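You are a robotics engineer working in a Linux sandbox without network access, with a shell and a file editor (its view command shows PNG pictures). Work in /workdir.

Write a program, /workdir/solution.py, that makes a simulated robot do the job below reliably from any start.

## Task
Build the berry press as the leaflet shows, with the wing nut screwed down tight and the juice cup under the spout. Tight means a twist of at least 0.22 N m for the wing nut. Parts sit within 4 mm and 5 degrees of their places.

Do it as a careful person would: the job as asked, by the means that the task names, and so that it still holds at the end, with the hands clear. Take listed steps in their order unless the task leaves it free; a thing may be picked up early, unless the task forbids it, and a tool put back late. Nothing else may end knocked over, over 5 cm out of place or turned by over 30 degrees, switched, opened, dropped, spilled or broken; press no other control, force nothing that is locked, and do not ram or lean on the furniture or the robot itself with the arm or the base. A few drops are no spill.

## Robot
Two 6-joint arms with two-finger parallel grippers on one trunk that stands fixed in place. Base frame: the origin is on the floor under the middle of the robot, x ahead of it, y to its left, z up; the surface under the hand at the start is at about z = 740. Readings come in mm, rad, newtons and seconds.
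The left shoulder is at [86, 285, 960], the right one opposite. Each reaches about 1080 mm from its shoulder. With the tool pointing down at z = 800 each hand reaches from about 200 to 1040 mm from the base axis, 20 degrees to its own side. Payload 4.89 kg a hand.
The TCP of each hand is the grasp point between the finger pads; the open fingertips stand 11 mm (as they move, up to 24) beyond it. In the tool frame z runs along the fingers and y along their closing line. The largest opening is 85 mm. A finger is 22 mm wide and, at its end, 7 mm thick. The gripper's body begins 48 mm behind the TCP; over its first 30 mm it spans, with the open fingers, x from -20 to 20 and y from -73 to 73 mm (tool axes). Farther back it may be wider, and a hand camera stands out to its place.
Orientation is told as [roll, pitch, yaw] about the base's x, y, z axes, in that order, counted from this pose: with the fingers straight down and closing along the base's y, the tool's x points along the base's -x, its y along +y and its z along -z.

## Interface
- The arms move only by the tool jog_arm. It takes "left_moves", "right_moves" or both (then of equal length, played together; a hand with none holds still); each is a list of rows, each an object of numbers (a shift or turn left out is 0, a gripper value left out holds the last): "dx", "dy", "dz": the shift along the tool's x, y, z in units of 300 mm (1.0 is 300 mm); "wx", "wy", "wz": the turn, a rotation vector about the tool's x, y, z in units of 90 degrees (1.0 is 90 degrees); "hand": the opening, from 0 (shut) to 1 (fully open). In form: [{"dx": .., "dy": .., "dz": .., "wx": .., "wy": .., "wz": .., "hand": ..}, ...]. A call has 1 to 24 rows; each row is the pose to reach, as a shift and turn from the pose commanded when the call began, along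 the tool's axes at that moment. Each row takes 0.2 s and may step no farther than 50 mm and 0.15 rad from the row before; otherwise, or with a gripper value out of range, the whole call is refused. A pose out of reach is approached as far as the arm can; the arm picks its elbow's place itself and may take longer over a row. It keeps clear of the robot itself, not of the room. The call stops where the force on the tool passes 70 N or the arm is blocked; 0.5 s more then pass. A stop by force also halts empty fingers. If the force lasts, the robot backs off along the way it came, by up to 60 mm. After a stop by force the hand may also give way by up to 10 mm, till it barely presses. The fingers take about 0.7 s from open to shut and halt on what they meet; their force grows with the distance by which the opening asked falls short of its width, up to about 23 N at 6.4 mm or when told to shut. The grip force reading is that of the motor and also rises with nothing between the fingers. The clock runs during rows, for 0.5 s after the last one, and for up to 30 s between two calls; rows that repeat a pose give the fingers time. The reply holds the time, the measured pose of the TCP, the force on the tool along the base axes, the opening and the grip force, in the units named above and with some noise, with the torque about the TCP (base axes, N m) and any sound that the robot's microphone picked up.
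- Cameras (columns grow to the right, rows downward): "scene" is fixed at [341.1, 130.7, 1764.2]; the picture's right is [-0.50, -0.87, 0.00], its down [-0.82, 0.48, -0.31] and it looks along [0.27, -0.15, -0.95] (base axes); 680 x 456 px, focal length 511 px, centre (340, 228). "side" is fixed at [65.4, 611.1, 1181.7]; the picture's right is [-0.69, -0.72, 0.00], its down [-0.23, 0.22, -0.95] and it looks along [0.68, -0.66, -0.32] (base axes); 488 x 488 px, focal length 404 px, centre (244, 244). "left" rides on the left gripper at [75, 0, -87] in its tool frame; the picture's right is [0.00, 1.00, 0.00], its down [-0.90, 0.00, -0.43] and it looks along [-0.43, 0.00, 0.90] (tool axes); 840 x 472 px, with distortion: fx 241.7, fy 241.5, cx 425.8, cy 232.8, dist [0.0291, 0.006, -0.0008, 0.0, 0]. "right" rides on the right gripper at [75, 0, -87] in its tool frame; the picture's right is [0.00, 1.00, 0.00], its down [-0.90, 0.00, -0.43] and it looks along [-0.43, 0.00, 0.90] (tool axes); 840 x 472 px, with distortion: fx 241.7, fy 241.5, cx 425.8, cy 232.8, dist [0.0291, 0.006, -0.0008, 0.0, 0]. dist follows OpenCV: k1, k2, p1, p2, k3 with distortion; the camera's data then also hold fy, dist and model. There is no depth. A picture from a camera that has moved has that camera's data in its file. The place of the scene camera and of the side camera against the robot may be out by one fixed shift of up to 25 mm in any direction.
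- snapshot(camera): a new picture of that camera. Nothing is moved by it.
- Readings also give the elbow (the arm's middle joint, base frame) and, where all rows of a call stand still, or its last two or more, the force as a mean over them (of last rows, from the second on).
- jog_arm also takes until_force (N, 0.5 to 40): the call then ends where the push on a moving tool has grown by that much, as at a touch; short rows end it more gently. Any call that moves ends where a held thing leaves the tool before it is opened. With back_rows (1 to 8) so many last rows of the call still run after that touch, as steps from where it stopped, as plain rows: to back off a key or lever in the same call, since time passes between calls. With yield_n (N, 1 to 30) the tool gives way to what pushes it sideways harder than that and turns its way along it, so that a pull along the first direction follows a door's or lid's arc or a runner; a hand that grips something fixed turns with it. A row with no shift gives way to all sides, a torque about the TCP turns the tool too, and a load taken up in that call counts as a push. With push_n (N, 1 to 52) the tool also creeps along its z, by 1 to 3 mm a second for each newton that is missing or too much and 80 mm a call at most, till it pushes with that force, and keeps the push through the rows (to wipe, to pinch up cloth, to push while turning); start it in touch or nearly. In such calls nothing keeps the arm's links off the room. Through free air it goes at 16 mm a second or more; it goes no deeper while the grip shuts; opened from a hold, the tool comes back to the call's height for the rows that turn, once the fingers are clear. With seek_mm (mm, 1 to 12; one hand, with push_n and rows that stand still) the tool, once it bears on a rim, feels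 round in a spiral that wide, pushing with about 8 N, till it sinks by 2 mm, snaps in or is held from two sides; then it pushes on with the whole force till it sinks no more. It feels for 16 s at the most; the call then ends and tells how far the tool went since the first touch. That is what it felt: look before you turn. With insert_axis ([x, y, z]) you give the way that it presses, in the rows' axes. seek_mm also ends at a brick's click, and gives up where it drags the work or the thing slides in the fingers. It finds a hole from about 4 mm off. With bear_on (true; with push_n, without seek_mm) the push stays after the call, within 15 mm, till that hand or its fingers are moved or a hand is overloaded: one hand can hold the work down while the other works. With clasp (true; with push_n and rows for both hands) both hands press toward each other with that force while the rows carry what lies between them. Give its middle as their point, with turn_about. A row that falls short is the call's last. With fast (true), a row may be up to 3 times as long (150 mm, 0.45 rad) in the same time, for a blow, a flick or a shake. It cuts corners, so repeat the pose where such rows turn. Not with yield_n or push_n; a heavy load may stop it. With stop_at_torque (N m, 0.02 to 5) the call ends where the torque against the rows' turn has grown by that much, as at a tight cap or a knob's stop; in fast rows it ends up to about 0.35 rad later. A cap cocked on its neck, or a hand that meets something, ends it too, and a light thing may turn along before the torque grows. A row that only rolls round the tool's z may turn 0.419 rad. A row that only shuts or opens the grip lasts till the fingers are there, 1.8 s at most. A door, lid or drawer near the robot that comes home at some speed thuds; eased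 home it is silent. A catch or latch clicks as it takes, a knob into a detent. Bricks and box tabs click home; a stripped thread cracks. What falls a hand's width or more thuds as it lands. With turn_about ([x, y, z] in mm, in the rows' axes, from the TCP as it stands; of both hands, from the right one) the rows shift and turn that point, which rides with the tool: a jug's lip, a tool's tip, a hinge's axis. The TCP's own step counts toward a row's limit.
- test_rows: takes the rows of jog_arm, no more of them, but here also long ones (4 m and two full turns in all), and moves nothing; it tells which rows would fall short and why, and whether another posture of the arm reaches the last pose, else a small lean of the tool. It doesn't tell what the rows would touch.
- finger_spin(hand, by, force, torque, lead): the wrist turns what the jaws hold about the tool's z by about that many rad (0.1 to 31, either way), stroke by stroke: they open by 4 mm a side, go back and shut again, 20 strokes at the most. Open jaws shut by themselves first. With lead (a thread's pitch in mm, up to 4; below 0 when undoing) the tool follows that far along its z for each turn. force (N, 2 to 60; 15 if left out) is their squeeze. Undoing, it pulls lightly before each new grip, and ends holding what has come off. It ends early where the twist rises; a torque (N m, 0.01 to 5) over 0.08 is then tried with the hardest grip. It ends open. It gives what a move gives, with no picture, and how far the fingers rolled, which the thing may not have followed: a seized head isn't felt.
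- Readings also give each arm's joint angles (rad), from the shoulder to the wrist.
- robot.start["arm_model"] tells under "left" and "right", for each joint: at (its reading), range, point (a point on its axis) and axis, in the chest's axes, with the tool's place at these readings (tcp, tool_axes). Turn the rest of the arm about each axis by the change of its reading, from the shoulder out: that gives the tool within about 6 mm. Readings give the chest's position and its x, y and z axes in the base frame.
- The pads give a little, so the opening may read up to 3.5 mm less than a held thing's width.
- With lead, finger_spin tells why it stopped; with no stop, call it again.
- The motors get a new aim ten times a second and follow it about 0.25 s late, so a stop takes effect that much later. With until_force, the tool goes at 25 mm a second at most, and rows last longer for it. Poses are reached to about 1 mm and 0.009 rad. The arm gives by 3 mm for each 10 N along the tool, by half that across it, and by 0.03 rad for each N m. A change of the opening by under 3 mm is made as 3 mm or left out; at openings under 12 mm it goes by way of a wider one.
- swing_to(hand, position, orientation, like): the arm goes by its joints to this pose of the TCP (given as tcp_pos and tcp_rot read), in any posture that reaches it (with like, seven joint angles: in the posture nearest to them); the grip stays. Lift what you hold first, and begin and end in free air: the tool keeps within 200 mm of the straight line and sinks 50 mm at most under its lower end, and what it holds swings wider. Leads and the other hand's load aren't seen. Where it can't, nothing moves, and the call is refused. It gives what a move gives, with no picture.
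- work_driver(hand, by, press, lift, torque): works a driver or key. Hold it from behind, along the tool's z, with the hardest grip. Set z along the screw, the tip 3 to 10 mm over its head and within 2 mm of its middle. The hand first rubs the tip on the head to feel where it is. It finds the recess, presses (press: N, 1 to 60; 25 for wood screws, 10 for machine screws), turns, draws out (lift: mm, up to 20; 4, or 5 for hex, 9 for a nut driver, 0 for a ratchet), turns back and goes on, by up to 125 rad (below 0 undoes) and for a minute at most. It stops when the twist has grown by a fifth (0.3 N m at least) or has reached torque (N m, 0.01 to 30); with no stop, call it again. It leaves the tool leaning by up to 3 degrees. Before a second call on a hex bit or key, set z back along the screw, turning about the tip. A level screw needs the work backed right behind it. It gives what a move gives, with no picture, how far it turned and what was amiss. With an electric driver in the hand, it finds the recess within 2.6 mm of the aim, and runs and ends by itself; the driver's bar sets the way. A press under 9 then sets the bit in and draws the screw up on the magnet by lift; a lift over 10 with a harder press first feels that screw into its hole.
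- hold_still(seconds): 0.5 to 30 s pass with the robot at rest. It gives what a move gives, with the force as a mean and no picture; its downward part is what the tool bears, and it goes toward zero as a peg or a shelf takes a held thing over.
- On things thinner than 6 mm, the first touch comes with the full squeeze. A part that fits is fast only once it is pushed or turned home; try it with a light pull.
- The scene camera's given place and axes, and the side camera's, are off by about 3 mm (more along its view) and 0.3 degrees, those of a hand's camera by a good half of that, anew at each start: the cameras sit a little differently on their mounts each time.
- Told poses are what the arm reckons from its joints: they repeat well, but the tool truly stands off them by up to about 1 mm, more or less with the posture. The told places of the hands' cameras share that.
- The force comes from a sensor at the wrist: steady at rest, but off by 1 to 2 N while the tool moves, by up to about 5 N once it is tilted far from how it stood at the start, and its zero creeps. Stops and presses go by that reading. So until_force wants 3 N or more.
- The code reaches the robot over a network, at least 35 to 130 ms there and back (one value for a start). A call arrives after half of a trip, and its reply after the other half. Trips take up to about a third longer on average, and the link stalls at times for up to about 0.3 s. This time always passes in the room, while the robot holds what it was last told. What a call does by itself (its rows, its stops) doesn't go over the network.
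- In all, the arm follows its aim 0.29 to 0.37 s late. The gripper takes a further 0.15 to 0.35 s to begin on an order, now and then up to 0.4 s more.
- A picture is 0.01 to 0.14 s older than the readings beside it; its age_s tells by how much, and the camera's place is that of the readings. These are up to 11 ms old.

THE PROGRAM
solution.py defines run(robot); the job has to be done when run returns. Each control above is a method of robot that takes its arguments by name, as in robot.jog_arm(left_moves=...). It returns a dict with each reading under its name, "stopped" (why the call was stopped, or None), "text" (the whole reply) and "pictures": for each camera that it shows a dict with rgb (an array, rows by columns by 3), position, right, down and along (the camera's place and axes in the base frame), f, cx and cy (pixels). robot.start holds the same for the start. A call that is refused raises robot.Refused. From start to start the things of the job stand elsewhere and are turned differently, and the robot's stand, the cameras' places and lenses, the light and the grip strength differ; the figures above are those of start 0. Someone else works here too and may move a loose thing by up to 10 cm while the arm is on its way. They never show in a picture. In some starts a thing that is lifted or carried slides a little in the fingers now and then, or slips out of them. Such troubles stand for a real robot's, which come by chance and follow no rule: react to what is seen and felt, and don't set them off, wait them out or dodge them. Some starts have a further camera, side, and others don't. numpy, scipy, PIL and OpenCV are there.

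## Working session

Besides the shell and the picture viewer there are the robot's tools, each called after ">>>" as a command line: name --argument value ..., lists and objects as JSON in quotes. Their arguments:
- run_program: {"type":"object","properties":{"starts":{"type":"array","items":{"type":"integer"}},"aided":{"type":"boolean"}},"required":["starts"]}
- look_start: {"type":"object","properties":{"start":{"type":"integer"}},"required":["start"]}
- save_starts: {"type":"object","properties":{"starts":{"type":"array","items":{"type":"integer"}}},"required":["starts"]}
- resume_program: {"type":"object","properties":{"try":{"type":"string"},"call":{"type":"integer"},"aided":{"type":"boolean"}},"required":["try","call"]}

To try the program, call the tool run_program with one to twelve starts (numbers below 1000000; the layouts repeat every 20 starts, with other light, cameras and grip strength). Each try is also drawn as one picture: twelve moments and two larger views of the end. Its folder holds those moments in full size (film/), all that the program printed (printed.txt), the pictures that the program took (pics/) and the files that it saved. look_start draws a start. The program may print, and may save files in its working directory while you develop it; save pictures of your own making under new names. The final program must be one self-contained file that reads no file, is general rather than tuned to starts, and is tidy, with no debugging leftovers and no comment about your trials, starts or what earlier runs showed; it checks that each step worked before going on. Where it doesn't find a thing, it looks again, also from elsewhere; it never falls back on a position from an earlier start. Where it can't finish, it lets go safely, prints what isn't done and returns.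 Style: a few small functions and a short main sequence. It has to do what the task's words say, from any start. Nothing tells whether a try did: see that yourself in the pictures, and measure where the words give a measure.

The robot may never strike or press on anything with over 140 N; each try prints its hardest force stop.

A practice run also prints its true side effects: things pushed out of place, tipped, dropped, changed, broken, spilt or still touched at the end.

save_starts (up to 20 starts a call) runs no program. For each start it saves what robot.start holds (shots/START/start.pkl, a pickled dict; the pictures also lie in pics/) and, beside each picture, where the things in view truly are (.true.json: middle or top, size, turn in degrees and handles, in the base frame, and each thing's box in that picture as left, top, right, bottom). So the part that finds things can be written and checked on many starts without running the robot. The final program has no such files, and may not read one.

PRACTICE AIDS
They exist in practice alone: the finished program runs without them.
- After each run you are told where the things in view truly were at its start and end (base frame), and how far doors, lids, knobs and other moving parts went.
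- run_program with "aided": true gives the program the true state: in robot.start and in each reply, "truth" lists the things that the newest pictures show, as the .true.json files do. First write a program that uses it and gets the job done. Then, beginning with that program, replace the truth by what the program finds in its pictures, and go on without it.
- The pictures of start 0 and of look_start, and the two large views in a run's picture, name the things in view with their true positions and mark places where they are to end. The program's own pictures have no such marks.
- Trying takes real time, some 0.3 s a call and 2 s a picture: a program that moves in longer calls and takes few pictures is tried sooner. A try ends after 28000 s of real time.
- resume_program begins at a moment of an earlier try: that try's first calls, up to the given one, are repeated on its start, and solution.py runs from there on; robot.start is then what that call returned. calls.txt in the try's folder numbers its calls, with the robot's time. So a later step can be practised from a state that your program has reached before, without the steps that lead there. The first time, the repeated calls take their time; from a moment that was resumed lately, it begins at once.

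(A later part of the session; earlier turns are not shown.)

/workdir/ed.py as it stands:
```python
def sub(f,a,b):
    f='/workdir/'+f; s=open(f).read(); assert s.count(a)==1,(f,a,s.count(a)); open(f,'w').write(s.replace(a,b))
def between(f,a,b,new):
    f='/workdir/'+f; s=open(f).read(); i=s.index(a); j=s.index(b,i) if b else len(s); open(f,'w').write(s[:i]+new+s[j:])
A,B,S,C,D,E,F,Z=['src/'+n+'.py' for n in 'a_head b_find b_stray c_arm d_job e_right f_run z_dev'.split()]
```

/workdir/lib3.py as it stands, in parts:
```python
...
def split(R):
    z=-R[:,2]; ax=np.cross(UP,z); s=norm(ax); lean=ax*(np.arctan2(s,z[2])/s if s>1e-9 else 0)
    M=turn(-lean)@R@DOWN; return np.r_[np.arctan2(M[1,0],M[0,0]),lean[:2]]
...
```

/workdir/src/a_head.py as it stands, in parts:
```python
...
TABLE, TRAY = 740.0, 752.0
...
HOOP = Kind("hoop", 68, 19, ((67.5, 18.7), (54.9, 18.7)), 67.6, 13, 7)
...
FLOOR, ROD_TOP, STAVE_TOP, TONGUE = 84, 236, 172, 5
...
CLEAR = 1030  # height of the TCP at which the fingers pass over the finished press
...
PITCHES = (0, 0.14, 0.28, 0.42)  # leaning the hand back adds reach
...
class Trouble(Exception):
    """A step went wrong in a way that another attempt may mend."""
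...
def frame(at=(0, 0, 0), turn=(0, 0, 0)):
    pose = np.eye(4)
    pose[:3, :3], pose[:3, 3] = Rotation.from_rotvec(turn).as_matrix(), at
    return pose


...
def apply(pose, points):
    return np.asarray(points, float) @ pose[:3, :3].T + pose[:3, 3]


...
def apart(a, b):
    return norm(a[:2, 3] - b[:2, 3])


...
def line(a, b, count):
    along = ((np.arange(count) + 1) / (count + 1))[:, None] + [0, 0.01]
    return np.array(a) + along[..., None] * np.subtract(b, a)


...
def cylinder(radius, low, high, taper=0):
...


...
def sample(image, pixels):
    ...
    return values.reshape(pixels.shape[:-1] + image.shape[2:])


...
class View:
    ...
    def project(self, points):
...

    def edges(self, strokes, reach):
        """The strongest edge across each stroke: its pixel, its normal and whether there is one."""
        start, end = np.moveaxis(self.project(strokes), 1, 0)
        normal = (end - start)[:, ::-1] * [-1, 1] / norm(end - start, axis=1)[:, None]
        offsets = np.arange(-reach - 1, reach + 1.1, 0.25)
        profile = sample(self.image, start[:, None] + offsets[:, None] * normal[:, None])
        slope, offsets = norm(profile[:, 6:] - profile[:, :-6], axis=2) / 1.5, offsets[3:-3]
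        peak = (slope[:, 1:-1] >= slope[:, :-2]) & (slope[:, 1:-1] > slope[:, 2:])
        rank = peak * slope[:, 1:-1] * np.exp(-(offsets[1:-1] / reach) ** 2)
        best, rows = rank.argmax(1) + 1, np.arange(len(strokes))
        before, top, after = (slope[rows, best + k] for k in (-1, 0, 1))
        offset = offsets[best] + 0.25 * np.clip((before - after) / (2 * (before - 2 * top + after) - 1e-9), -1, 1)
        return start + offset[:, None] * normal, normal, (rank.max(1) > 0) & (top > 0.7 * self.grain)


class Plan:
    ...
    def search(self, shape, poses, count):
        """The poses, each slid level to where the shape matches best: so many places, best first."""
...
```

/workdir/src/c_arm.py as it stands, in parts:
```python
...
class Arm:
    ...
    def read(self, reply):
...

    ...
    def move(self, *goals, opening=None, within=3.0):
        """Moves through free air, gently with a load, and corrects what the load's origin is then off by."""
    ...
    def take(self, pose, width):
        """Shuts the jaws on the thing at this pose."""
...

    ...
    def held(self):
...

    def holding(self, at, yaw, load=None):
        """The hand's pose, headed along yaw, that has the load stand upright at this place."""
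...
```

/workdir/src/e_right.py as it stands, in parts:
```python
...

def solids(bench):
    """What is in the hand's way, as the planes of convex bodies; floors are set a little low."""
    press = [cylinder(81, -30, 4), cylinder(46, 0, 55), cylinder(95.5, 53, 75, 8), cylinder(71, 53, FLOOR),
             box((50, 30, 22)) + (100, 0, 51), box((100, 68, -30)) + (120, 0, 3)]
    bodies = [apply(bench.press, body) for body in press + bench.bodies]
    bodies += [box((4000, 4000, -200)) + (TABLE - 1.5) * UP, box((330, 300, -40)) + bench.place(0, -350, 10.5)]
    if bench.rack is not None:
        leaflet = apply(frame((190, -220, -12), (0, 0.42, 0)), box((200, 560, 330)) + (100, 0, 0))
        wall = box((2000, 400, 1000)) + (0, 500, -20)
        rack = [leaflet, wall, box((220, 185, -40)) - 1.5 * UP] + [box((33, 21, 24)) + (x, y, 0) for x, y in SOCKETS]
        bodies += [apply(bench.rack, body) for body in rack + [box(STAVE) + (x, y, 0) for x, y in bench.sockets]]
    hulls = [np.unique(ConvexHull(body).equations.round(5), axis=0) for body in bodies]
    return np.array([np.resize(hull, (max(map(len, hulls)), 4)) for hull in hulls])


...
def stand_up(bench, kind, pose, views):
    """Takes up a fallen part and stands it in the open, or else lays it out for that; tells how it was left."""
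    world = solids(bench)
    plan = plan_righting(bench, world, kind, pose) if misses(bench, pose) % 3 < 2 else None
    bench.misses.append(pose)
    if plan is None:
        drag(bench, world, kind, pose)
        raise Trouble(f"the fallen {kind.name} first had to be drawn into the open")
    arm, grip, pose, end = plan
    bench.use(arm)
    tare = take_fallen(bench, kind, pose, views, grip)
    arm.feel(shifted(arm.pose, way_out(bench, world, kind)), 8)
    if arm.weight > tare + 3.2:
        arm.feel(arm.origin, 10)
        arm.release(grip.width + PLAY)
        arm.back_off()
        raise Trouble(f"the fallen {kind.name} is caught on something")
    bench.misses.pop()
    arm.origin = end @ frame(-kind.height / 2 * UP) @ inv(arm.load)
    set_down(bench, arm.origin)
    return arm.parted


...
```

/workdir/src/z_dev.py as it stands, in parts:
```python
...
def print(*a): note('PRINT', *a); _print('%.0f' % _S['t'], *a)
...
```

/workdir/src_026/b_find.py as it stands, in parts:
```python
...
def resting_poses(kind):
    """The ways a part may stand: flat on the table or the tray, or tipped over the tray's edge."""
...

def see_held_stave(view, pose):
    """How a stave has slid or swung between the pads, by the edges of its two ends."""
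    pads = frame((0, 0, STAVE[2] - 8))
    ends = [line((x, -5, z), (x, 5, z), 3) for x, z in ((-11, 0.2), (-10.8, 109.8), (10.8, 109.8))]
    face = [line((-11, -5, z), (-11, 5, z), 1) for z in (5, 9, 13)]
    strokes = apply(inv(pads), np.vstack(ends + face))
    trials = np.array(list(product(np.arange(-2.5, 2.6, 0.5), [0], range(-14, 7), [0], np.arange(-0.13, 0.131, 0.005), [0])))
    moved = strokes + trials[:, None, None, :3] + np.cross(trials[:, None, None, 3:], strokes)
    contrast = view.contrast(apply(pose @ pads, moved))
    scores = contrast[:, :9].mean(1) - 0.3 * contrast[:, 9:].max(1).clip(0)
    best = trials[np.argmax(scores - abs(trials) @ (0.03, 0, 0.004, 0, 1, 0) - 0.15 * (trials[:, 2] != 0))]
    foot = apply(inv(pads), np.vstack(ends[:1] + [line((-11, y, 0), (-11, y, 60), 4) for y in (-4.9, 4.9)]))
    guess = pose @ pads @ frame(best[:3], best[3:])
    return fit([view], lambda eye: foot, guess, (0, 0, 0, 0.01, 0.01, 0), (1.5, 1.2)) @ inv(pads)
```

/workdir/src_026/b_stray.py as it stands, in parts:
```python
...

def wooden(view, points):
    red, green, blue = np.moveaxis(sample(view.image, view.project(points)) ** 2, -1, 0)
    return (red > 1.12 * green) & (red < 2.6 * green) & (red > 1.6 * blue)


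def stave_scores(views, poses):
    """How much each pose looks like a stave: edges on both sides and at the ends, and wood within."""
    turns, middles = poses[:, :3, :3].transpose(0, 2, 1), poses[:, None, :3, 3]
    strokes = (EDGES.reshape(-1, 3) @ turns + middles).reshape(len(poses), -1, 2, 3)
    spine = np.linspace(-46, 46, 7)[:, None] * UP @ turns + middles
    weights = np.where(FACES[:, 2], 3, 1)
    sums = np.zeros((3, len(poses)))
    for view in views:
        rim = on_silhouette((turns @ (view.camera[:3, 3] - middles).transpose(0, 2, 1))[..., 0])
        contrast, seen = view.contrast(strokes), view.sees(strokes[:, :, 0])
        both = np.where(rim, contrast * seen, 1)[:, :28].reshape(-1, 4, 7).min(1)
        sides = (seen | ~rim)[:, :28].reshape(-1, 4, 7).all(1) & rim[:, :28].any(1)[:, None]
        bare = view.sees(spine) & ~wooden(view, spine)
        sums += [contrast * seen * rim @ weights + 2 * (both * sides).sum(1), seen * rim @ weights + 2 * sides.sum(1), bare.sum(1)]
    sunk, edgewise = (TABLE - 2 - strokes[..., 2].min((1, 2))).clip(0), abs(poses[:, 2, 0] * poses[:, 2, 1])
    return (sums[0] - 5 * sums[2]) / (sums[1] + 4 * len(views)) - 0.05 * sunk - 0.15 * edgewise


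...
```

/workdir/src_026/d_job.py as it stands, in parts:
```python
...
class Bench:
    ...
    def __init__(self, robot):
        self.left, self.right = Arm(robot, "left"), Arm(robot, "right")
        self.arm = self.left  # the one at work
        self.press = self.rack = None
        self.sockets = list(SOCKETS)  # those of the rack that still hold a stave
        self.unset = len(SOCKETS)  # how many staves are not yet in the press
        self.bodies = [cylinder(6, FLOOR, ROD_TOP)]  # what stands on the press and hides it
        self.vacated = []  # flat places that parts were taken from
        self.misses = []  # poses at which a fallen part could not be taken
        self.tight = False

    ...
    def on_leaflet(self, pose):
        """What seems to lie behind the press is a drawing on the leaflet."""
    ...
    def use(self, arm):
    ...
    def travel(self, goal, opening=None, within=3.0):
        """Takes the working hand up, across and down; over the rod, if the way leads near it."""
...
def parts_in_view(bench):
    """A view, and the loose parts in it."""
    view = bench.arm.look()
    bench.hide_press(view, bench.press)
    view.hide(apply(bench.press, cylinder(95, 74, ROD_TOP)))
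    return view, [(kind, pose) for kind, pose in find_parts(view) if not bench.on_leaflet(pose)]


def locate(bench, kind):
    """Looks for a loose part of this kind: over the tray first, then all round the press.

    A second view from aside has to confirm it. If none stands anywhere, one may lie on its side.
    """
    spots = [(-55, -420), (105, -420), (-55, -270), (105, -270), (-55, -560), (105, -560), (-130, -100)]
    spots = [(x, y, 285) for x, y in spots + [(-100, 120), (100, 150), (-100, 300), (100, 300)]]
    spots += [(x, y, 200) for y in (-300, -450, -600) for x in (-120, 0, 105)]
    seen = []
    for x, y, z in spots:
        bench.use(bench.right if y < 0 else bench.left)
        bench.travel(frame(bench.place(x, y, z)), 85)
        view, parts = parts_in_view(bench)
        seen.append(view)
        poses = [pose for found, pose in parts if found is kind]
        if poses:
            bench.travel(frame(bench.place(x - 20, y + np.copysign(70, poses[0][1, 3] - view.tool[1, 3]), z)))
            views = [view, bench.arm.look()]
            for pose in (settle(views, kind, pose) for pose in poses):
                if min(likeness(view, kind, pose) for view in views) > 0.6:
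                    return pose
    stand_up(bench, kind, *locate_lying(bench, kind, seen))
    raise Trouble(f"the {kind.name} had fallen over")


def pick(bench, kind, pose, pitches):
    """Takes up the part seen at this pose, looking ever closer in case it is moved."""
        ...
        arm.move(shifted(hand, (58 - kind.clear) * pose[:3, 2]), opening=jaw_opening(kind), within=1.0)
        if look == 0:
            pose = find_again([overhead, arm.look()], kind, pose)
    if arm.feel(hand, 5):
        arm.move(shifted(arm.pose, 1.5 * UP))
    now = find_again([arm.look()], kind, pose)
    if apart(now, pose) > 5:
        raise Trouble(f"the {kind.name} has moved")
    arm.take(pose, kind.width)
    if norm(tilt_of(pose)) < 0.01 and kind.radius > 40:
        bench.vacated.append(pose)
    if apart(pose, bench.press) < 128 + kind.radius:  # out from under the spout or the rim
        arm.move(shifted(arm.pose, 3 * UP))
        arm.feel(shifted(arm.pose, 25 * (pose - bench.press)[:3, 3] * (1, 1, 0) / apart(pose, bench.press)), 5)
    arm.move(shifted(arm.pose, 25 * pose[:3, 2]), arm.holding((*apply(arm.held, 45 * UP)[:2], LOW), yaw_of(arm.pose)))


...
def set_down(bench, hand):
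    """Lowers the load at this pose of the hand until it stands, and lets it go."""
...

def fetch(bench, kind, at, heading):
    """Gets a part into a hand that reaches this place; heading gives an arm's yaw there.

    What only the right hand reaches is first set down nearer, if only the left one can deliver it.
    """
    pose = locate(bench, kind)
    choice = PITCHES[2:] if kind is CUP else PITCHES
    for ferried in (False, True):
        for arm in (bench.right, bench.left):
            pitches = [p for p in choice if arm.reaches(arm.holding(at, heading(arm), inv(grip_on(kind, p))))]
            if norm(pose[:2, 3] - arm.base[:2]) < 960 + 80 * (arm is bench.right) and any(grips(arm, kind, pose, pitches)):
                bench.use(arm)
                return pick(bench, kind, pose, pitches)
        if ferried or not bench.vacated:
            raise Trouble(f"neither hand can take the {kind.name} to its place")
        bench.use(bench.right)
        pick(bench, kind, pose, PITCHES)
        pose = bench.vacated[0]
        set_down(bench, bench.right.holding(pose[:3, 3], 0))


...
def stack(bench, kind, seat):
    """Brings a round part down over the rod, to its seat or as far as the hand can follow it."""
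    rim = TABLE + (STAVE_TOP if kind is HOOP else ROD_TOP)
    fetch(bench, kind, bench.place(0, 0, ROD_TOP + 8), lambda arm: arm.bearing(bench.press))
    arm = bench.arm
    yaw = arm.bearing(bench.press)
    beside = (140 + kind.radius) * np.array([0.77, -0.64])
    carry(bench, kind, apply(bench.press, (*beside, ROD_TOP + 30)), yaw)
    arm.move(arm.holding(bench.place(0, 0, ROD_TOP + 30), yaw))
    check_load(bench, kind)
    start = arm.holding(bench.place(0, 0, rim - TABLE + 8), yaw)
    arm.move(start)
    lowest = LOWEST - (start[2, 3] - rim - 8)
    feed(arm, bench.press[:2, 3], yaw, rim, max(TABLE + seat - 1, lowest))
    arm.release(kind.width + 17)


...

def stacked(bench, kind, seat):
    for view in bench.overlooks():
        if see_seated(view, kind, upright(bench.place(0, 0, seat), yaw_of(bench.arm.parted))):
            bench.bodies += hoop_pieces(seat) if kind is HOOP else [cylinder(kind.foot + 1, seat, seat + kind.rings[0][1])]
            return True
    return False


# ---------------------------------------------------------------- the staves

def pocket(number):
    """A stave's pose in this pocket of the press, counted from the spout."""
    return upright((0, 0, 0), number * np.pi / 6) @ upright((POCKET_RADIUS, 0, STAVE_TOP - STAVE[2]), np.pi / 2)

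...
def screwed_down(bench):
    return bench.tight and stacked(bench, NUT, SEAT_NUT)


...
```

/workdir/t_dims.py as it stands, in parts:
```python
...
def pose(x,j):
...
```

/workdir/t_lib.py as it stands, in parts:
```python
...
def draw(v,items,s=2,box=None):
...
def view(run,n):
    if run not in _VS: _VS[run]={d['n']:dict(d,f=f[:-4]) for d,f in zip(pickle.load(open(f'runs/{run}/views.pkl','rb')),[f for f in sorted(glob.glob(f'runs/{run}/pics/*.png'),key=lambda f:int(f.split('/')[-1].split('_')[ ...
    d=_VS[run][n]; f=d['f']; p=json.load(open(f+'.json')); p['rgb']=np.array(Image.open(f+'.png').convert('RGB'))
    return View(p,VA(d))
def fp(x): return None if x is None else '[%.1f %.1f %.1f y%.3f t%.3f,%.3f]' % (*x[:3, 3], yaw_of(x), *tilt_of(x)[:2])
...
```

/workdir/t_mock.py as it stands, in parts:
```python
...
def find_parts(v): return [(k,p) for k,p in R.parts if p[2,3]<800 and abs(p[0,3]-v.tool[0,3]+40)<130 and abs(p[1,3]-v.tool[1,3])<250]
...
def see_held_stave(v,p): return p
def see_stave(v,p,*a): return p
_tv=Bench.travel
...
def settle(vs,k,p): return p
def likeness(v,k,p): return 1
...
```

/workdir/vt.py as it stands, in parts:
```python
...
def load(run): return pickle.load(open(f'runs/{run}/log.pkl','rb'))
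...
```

```bash
cd /workdir; cat > o.py <<'E'
exec(open('t_lib.py').read())
run='028_start121'; ims=[]
for n in (145,153,161,170,178,187,252):
    v=view(run,n); held=v.arm.pose@v.arm.load; p=see_held_stave(v,held)
    print(n,'hand',fp(v.arm.pose),'load',fp(v.arm.load),'->',fp(inv(v.arm.pose)@p))
    if n in (145,153,178,252):
        c=v.project(apply(p,(0,0,55))); ims.append(draw(v,[(lambda e:np.vstack([line((-11,-5,0),(-11,5,0),3),line((-11,-5,110),(-11,5,110),3),line((11,-5,110),(11,5,110),3)]+[line((-11,y,0),(-11,y,60),4) for y in(-4.9,4.9)]),p,'')],3,(c[0]-40,130,c[0]+40,340)))
cv2.imwrite('v/held.png',np.hstack([i[:, :238] for i in ims]))
E
python3 o.py; python3 - <<'E'
import pickle
T=pickle.load(open('/workdir/runs/028_start121/trace.pkl','rb'))
for k in list(range(145,151))+list(range(252,257)): r=T[k]; print(k+1,r.get('left_tcp_pos'),r.get('left_tcp_rot'),r.get('left_wrist_force'),r.get('left_ft_torque'))
E
```

```text
145 hand [927.0 249.2 959.7 y1.391 t-0.001,-0.014] load [-0.0 0.0 -117.9 y0.000 t0.000,-0.000] -> [-9.7 1.1 -117.5 y0.001 t0.011,0.085]
153 hand [926.8 249.5 958.8 y1.391 t0.079,-0.029] load [-9.6 1.1 -116.7 y0.001 t0.011,0.085] -> [-17.3 1.1 -115.8 y0.002 t0.011,0.156]
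161 hand [926.6 248.5 959.1 y1.395 t0.150,-0.036] load [-17.4 1.1 -116.4 y0.002 t0.011,0.156] -> [-16.7 1.2 -116.5 y0.002 t0.012,0.154]
170 hand [927.2 248.3 960.2 y1.398 t0.150,-0.040] load [-16.8 1.2 -116.9 y0.002 t0.012,0.154] -> [-24.7 0.7 -115.3 y0.002 t0.006,0.238]
178 hand [925.8 246.3 959.6 y1.390 t0.233,-0.042] load [-24.6 0.7 -115.1 y0.002 t0.006,0.238] -> [-28.8 -0.2 -114.0 y0.002 t-0.002,0.271]
187 hand [925.7 247.7 958.5 y1.393 t0.265,-0.048] load [-28.7 -0.2 -113.8 y0.002 t-0.002,0.271] -> [-28.7 0.0 -113.8 y0.002 t0.000,0.270]
252 hand [927.6 250.9 959.7 y1.414 t-0.002,0.002] load [-0.4 0.0 -117.6 y0.000 t0.000,0.000] -> [0.5 0.0 -117.6 y-0.000 t0.000,-0.013]
146 [905.4, 251.8, 960.4] [-0.009, -0.084, 1.4] [-0.3, -2.3, 0.3] [-0.06, -0.11, -0.03]
147 [905.8, 252.8, 959.7] [-0.007, -0.08, 1.4] [-0.1, -3.2, -0.5] [-0.09, -0.09, -0.02]
148 [906.3, 252.9, 941.1] [-0.016, -0.084, 1.399] [0.4, -0.6, 0.4] [-0.05, -0.05, -0.01]
149 [905.9, 252.6, 940.6] [-0.017, -0.08, 1.4] [-0.4, -1.3, 4.6] [-0.15, -0.04, -0.01]
150 [906.5, 253.2, 960.8] [-0.014, -0.084, 1.4] [-1.0, 0.0, -1.3] [-0.02, -0.16, -0.04]
151 [906.3, 252.0, 964.8] [-0.012, -0.084, 1.4] [0.0, -0.1, -1.1] [0.01, 0.0, -0.03]
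253 [906.4, 254.4, 959.7] [0.002, 0.01, 1.405] [1.2, -0.1, -0.7] [0.03, 0.17, -0.01]
254 [906.3, 254.4, 938.5] [-0.007, 0.01, 1.395] [-0.3, 0.2, -1.6] [-0.02, -0.04, -0.02]
255 [906.1, 254.3, 934.9] [-0.005, 0.011, 1.396] [-0.2, 0.0, -1.1] [0.0, -0.04, -0.02]
256 [906.0, 254.7, 933.1] [-0.007, 0.011, 1.395] [-0.6, -0.1, -0.8] [0.01, -0.1, 0.01]
257 [906.9, 254.5, 933.4] [-0.002, 0.01, 1.394] [4.3, -1.2, 0.1] [0.11, 0.13, -0.01]
```

View /workdir/v/held.png

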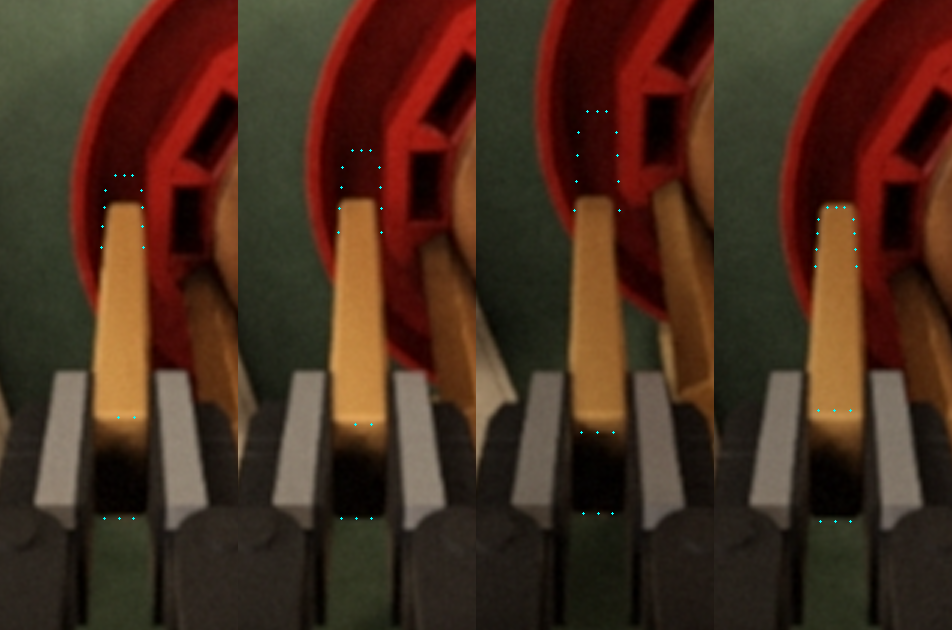

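```bash
cd /workdir; cat > t33.py <<'E'
exec(open('t_lib.py').read())
src=open('src/b_find.py').read(); f=src[src.index('def see_held_stave'):src.index('# ----',src.index('def see_held_stave'))]
exec(f.replace('def see_held_stave','def new').replace("    best = trials[","    scores += 0.3 * wooden(view, apply(pose @ pads, moved[:, 9:, 0])).mean(1)\n    best = trials["))
n=0
for run in sorted(glob.glob('runs/028_start*')+glob.glob('runs/023_start*'))[int(sys.argv[1])::2]:
    run=run[5:]; vs=pickle.load(open(f'runs/{run}/views.pkl','rb'))
    for d,e in zip(vs,vs[1:]):
        if abs(d['width']-10)<2 and d['load'][2,3]<-100:
            v=view(run,d['n']); held=v.arm.pose@v.arm.load; a,b=(inv(v.arm.pose)@g(v,held) for g in (see_held_stave,new)); n+=1
            again=abs(e['width']-10)<2
            if norm((a-b)[:3,3])>0.7 or abs(b[0,3])>3: print(run,d['n'],'old',a[:3,3].round(1),'new',b[:3,3].round(1),'retry' if again else '')
print(n)
E
(python3 t33.py 0 > o1.txt & python3 t33.py 1 > o2.txt; wait); cat o1.txt o2.txt
```

```text
Traceback (most recent call last):
  File "/workdir/t33.py", line 2, in <module>
    src=open('src/b_find.py').read(); f=src[src.index('def see_held_stave'):src.index('# ----',src.index('def see_held_stave'))]
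                                                                            ~~~~~~~~~^^^^^^^^^^^^^^^^^^^^^^^^^^^^^^^^^^^^^^^^^^
ValueError: substring not found
Traceback (most recent call last):
  File "/workdir/t33.py", line 2, in <module>
    src=open('src/b_find.py').read(); f=src[src.index('def see_held_stave'):src.index('# ----',src.index('def see_held_stave'))]
                                                                            ~~~~~~~~~^^^^^^^^^^^^^^^^^^^^^^^^^^^^^^^^^^^^^^^^^^
ValueError: substring not found
```

```bash
cd /workdir; sed -i "s/:src.index('# ----',src.index('def see_held_stave'))\]/:]/" t33.py; (python3 t33.py 0 > o1.txt & python3 t33.py 1 > o2.txt; wait); cat o1.txt o2.txt
```

```text
023_start100 210 old [  -3.1   -1.  -118.7] new [  -3.1   -1.  -118.7] 
023_start106 226 old [-7.400e+00 -1.000e-01 -1.179e+02] new [-7.400e+00 -1.000e-01 -1.179e+02] retry
028_start112 210 old [   3.1   -1.5 -121.4] new [   3.1   -1.5 -121.4] retry
028_start118 163 old [ 3.200e+00 -1.000e-01 -1.184e+02] new [ 3.200e+00 -1.000e-01 -1.184e+02] 
147
028_start115 182 old [   3.6   -0.2 -118.3] new [   3.6   -0.2 -118.3] 
028_start121 71 old [   3.7   -0.3 -118.1] new [   3.7   -0.3 -118.1] 
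028_start121 145 old [  -9.7    1.1 -117.5] new [   0.5    0.8 -117.9] retry
028_start121 153 old [ -17.3    1.1 -115.8] new [  -1.     0.6 -117.1] retry
028_start121 161 old [ -16.7    1.2 -116.5] new [  -3.5    1.7 -117.7] retry
028_start121 170 old [ -24.7    0.7 -115.3] new [ -24.7    0.7 -115.3] retry
028_start121 178 old [ -28.8   -0.2 -114. ] new [ -28.8   -0.2 -114. ] retry
028_start121 187 old [ -28.7    0.  -113.8] new [ -28.7    0.  -113.8] retry
028_start121 195 old [ -31.1    0.4 -113.3] new [ -31.1    0.4 -113.3] retry
028_start121 204 old [ -30.1    0.4 -113.1] new [ -30.1    0.4 -113.1] 
151
```

```bash
cd /workdir; cat > o.py <<'E'
from ed import *
sub(B,"    best = trials[","    scores += 0.3 * wooden(view, apply(pose @ pads, moved[:, 9:, 0])).mean(1)\n    best = trials[")
s=open(S).read(); i=s.index('def wooden'); j=s.index('def stave_scores'); w=s[i:j]; open(S,'w').write(s[:i]+s[j:])
sub(B,"def see_stave(",w+"def see_stave(")
exec(open('t_lib.py').read())
ims=[]
for run,n0 in (('023_start106',226),('028_start112',210),('028_start115',182)):
  ns=[d['n'] for d in pickle.load(open(f'runs/{run}/views.pkl','rb'))]
  for n in ns[ns.index(n0):ns.index(n0)+(1 if n0==182 else 2)]:
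    v=view(run,n); held=v.arm.pose@v.arm.load; p=see_held_stave(v,held)
    print(n,'load',fp(v.arm.load),'->',fp(inv(v.arm.pose)@p))
    c=v.project(apply(p,(0,0,55))); ims.append(draw(v,[(lambda e:np.vstack([line((-11,-5,0),(-11,5,0),3),line((-11,-5,110),(-11,5,110),3),line((11,-5,110),(11,5,110),3)]+[line((-11,y,0),(-11,y,60),4) for y in(-4.9,4.9)]),p,'')],3,(c[0]-30,170,c[0]+30,320)))
cv2.imwrite('v/held.png',np.hstack([i[:, :178] for i in ims]))
E
python3 o.py
```

```text
226 load [0.7 0.0 -118.2 y0.000 t0.000,-0.005] -> [-7.4 -0.1 -117.9 y-0.000 t-0.001,0.079]
234 load [-7.4 -0.1 -117.4 y-0.000 t-0.001,0.079] -> [1.0 -0.5 -117.7 y0.000 t-0.004,-0.003]
210 load [1.9 -0.7 -121.4 y0.000 t-0.007,0.004] -> [3.1 -1.5 -121.4 y-0.000 t-0.014,-0.008]
218 load [3.1 -1.4 -118.5 y-0.000 t-0.014,-0.008] -> [2.5 -0.8 -122.5 y-0.000 t-0.008,0.003]
182 load [0.3 0.0 -118.3 y0.000 t0.000,-0.004] -> [3.6 -0.2 -118.3 y0.000 t-0.002,-0.027]
```

View /workdir/v/held.png

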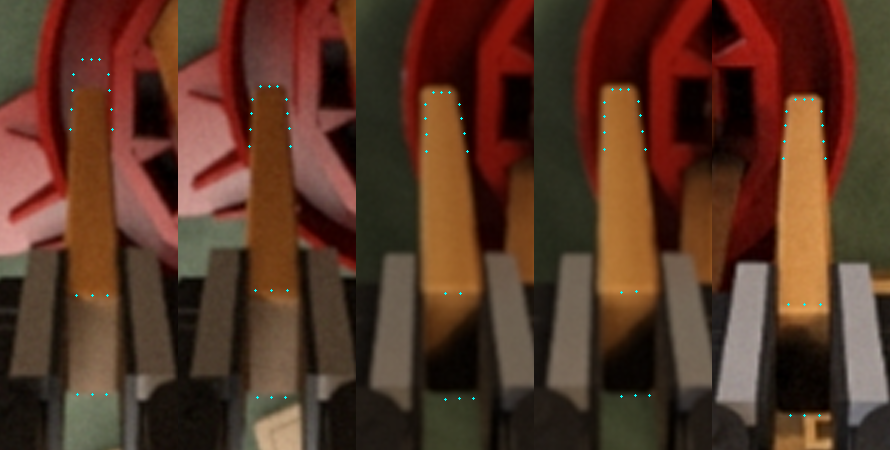

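```bash
cd /workdir; cat > o.py <<'E'
from ed import *
s=open(B).read(); i=s.index('def wooden'); j=s.index('def see_stave('); w=s[i:j]; open(B,'w').write(s[:i]+s[j:])
sub(S,"def stave_scores(",w+"def stave_scores(")
sub(B,"    scores += 0.3 * wooden(view, apply(pose @ pads, moved[:, 9:, 0])).mean(1)\n","""    wood = view.hue(apply(pose, line((-11, 0, 35), (-11, 0, 75), 5)[:, 0])).mean(0)
    scores -= 3 * norm(view.hue(apply(pose @ pads, moved[:, 9:, 0])) - wood, axis=2).clip(0.03, 0.13).mean(1)
""")
sub(A,"    def edges(self","""    def hue(self, points):
        colours = sample(self.image, self.project(points)) + 0.01
        return colours / colours.sum(-1, keepdims=True)

    def edges(self""")
s=open('t33.py').read()
s=s.replace("src=open('src/b_find.py')","new=see_held_stave; src=open('src_026/b_find.py')")
i=s.index("exec(f.replace"); j=s.index("n=0"); open('t33.py','w').write(s[:i]+"exec(f); np.set_printoptions(suppress=True)\n"+s[j:])
E
python3 o.py; (python3 t33.py 0 > o1.txt & python3 t33.py 1 > o2.txt; wait); cat o1.txt o2.txt
```

```text
023_start100 210 old [  -3.1   -1.  -118.7] new [  -3.1   -1.  -118.7] 
023_start106 226 old [  -7.4   -0.1 -117.9] new [   2.2    0.6 -118.2] retry
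028_start112 210 old [   3.1   -1.5 -121.4] new [   3.1   -1.5 -121.4] retry
028_start118 163 old [   3.2   -0.1 -118.4] new [   3.2   -0.1 -118.4] 
147
028_start115 182 old [   3.6   -0.2 -118.3] new [   3.6   -0.2 -118.3] 
028_start121 71 old [   3.7   -0.3 -118.1] new [   3.7   -0.3 -118.1] 
028_start121 145 old [  -9.7    1.1 -117.5] new [   0.5    0.8 -117.9] retry
028_start121 153 old [ -17.3    1.1 -115.8] new [  -1.     0.6 -117.1] retry
028_start121 161 old [ -16.7    1.2 -116.5] new [  -3.5    1.7 -117.7] retry
028_start121 170 old [ -24.7    0.7 -115.3] new [ -24.7    0.7 -115.3] retry
028_start121 178 old [ -28.8   -0.2 -114. ] new [ -28.8   -0.2 -114. ] retry
028_start121 187 old [ -28.7    0.  -113.8] new [ -28.7    0.  -113.8] retry
028_start121 195 old [ -31.1    0.4 -113.3] new [ -31.1    0.4 -113.3] retry
028_start121 204 old [ -30.1    0.4 -113.1] new [ -30.1    0.4 -113.1] 
151
```

```bash
cd /workdir; cat > o.py <<'E'
from ed import *
sub(D,"""        self.vacated = []  # flat places that parts were taken from
""","""        self.loose = []  # the loose parts as last seen, as (kind, pose)
        self.vacated = []  # flat places that parts were taken from
        self.delivered = None  # the seat of the part that was last brought over the rod
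""")
sub(D,"""    return view, [(kind, pose) for kind, pose in find_parts(view) if not bench.on_leaflet(pose)]
""","""    parts = [(kind, pose) for kind, pose in find_parts(view) if not bench.on_leaflet(pose)]
    bench.loose = parts + [old for old in bench.loose if all(apart(old[1], pose) > 20 for _, pose in parts)]
    return view, parts
""")
sub(D,"    seen = []\n","    seen, bench.loose = [], []\n")
sub(D,"""    arm.take(pose, kind.width)
""","""    arm.take(pose, kind.width)
    bench.loose = [part for part in bench.loose if apart(part[1], pose) > 20]
""")
sub(D,'''def fetch(''','''def free_place(bench, kind):
    """The roomiest place that both hands reach: before the press, or where a part has been taken from."""
    bench.travel(frame(bench.place(-90, -230, CLEAR - TABLE)), 85)
    parts_in_view(bench)
    return max(bench.vacated[:1] + [frame(bench.place(-150, -95, 0))],
               key=lambda place: min([apart(place, at) - other.radius - kind.radius for other, at in bench.loose] + [15]))


def fetch(''')
sub(D,"""        if ferried or not bench.vacated:
            raise Trouble(f"neither hand can take the {kind.name} to its place")
        bench.use(bench.right)
        pick(bench, kind, pose, PITCHES)
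        pose = bench.vacated[0]
        set_down(bench, bench.right.holding(pose[:3, 3], 0))
""","""        if ferried:
            raise Trouble(f"neither hand can take the {kind.name} to its place")
        bench.use(bench.right)
        place = free_place(bench, kind)
        pick(bench, kind, pose, PITCHES)
        set_down(bench, bench.right.holding(place[:3, 3], 0))
        pose = bench.right.parted
""")
sub(D,"""    arm.move(arm.holding(bench.place(0, 0, ROD_TOP + 30), yaw))
""","""    bench.delivered = seat
    arm.move(arm.holding(bench.place(0, 0, ROD_TOP + 30), yaw))
""")
sub(D,"""def stacked(bench, kind, seat):
""","""def seated(bench, kind, seat):
""")
sub(D,"""            return True
    return False


# ---------------------------------------------------------------- the staves""","""            return True
    return False


def stacked(bench, kind, seat):
    return bench.delivered == seat and seated(bench, kind, seat)


# ---------------------------------------------------------------- the staves""")
sub(D,"bench.tight and stacked(","bench.tight and seated(")
sub(E,'''def solids(bench):
    """What is in the hand's way, as the planes of convex bodies; floors are set a little low."""
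''','''def solids(bench, parts=()):
    """What is in the hand's way, with these loose parts, as the planes of convex bodies; floors are set a little low."""
''')
sub(E,"""    if bench.rack is not None:
        leaflet""","""    bodies += [apply(pose, cylinder(kind.foot, 0, kind.height - 2)) for kind, pose in parts]
    if bench.rack is not None:
        leaflet""")
sub(E,"""    world = solids(bench)
    plan =""","""    world = solids(bench, [(other, at) for other, at in bench.loose if apart(at, pose) > other.foot + 8])
    plan =""")
E
python3 o.py; grep -n "high carry\|ferr" t_mock.py | head -3; cat > t34.py <<'E'
exec(open('t_lib.py').read())
run='028_start115'; import re
L=open(f'runs/{run}/notes.txt').read().split('\n')
ns=[int(re.search(r'parts v(\d+)',l).group(1)) for l in L if 'parts v' in l]; ns=[n for n in ns if n>286]
true=np.array([729,-141,783.])
for n in ns:
    v=view(run,n)
    if np.abs(v.tool[:2,3]-(40,0)-true[:2]).max()>190 : continue
    t0=time.time(); ps=find_parts(v); print(n,v.tool[:3,3].round(),['%s %s %.2f'%(k.name[:4],fp(p@frame((0,0,9.5))),likeness(v,k,p)) for k,p in ps if k is HOOP],[k.name[:4] for k,p in ps],'%.1fs'%(time.time()-t0))
    if n>450: break
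E
python3 t34.py
```

```text
70:    if sys._getframe(1).f_code.co_name=="carry": print("   high carry",STEP[0],fp(s.arm.held))
292 [ 772. -168.  900.] [] ['spac', 'spac'] 1.6s
304 [ 774. -236. 1025.] [] ['spac', 'wash', 'spac', 'spac', 'cup'] 1.6s
306 [ 934. -238. 1025.] [] ['spac', 'spac', 'wash'] 1.7s
308 [ 774.  -86. 1024.] [] ['spac', 'spac', 'spac', 'wash', 'cup'] 1.5s
310 [ 933.  -88. 1025.] [] ['spac', 'spac', 'spac'] 1.6s
326 [ 770. -178.  900.] [] ['spac', 'spac'] 1.5s
342 [ 774. -237. 1024.] [] ['spac', 'wash', 'spac', 'spac', 'cup'] 1.7s
344 [ 934. -237. 1026.] [] ['spac', 'spac', 'wash'] 1.5s
346 [ 773.  -87. 1025.] [] ['spac', 'spac', 'wash', 'spac', 'cup'] 1.6s
348 [ 934.  -86. 1024.] [] ['spac', 'spac', 'spac'] 1.6s
365 [ 767. -178.  900.] [] ['spac', 'spac'] 1.6s
381 [ 774. -236. 1024.] [] ['spac', 'wash', 'spac', 'spac', 'cup'] 1.5s
383 [ 934. -238. 1026.] [] ['spac', 'spac', 'wash'] 1.7s
385 [ 774.  -85. 1024.] [] ['spac', 'spac', 'spac', 'cup'] 1.5s
387 [ 933.  -88. 1025.] [] ['spac', 'spac', 'spac'] 1.7s
403 [ 766. -178.  899.] [] ['spac', 'spac', 'cup'] 1.7s
415 [ 775. -237. 1025.] [] ['spac', 'wash', 'spac', 'spac', 'cup'] 1.7s
417 [ 934. -238. 1024.] [] ['spac', 'spac', 'wash'] 1.8s
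419 [ 774.  -86. 1025.] [] ['spac', 'spac', 'cup', 'wash'] 1.7s
421 [ 934.  -88. 1025.] [] ['spac', 'spac', 'spac'] 1.7s
448 [ 708. -116.  941.] [] ['wash', 'spac', 'cup'] 1.7s
450 [ 828. -117.  940.] [] ['spac', 'spac', 'spac'] 1.6s
452 [ 934. -117.  940.] [] ['spac', 'spac'] 1.6s
```

```bash
cd /workdir; cat > o.py <<'E'
from ed import *
between(B,"def resting_poses(","def settle(",'''def resting_poses(kind):
    """The ways a part may stand: flat on the table or the tray, or tipped over the tray's edge or, if large, another part."""
    tips = [(TABLE, np.arcsin((TRAY - TABLE) / (run * max(kind.foot, 18))), 8) for run in (1.25, 1.9)]
    tips += [(TRAY - 3, tilt, 12) for tilt in (0.2, 0.33, 0.46) if kind.radius > 40]
    return [frame((0, 0, TABLE)), frame((0, 0, TRAY))] + [
        frame((0, 0, z + kind.foot * np.sin(tilt)), tilt * np.array([np.cos(way), np.sin(way), 0]))
        for z, tilt, count in tips for way in np.arange(count) * 2 * np.pi / count]


''')
E
python3 o.py; python3 t34.py
```

```text
292 [ 772. -168.  900.] ['hoop [729.5 -140.2 781.6 y-0.023 t-0.280,0.159] 0.80'] ['hoop', 'spac', 'spac'] 2.6s
304 [ 774. -236. 1025.] ['hoop [728.7 -139.0 782.1 y-0.024 t-0.289,0.186] 0.80'] ['hoop', 'spac', 'wash', 'spac', 'spac', 'cup'] 2.4s
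306 [ 934. -238. 1025.] [] ['spac', 'spac', 'wash'] 2.5s
308 [ 774.  -86. 1024.] ['hoop [728.0 -139.8 783.0 y-0.025 t-0.294,0.198] 0.85'] ['hoop', 'spac', 'spac', 'spac', 'wash', 'cup'] 2.4s
310 [ 933.  -88. 1025.] [] ['spac', 'spac', 'spac'] 2.3s
326 [ 770. -178.  900.] ['hoop [729.7 -139.9 781.2 y-0.022 t-0.277,0.154] 0.79'] ['hoop', 'spac', 'spac'] 2.2s
342 [ 774. -237. 1024.] ['hoop [728.6 -139.5 782.5 y-0.024 t-0.290,0.188] 0.80'] ['hoop', 'spac', 'wash', 'spac', 'spac', 'cup'] 2.2s
344 [ 934. -237. 1026.] [] ['spac', 'spac', 'wash'] 2.4s
346 [ 773.  -87. 1025.] ['hoop [727.8 -139.9 783.0 y-0.024 t-0.289,0.199] 0.84'] ['hoop', 'spac', 'spac', 'wash', 'spac', 'cup'] 2.5s
348 [ 934.  -86. 1024.] [] ['spac', 'spac', 'spac'] 2.6s
365 [ 767. -178.  900.] ['hoop [729.5 -139.4 782.7 y-0.024 t-0.288,0.175] 0.81'] ['hoop', 'spac', 'spac'] 2.7s
381 [ 774. -236. 1024.] ['hoop [728.5 -138.9 782.1 y-0.025 t-0.295,0.181] 0.80'] ['hoop', 'spac', 'wash', 'spac', 'spac', 'cup'] 2.5s
383 [ 934. -238. 1026.] [] ['spac', 'spac', 'wash'] 2.6s
385 [ 774.  -85. 1024.] ['hoop [727.9 -140.1 782.8 y-0.026 t-0.300,0.191] 0.84'] ['hoop', 'spac', 'spac', 'spac', 'cup'] 2.5s
387 [ 933.  -88. 1025.] [] ['spac', 'spac', 'spac'] 2.6s
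403 [ 766. -178.  899.] ['hoop [729.7 -139.5 782.6 y-0.025 t-0.293,0.175] 0.80'] ['hoop', 'spac', 'spac', 'cup'] 2.5s
415 [ 775. -237. 1025.] ['hoop [728.7 -139.2 782.4 y-0.025 t-0.292,0.184] 0.80'] ['hoop', 'spac', 'wash', 'spac', 'spac', 'cup'] 2.3s
417 [ 934. -238. 1024.] [] ['spac', 'spac', 'wash'] 2.3s
419 [ 774.  -86. 1025.] ['hoop [727.9 -140.1 782.5 y-0.027 t-0.302,0.187] 0.84'] ['hoop', 'spac', 'spac', 'cup', 'wash'] 2.4s
421 [ 934.  -88. 1025.] [] ['spac', 'spac', 'spac'] 2.5s
448 [ 708. -116.  941.] ['hoop [729.1 -140.8 782.1 y-0.026 t-0.298,0.181] 0.86'] ['hoop', 'wash', 'spac', 'cup'] 2.5s
450 [ 828. -117.  940.] ['hoop [728.6 -140.5 782.2 y-0.050 t-0.269,0.208] 0.77'] ['hoop', 'spac', 'spac', 'spac'] 2.6s
452 [ 934. -117.  940.] [] ['spac', 'spac'] 2.5s
```

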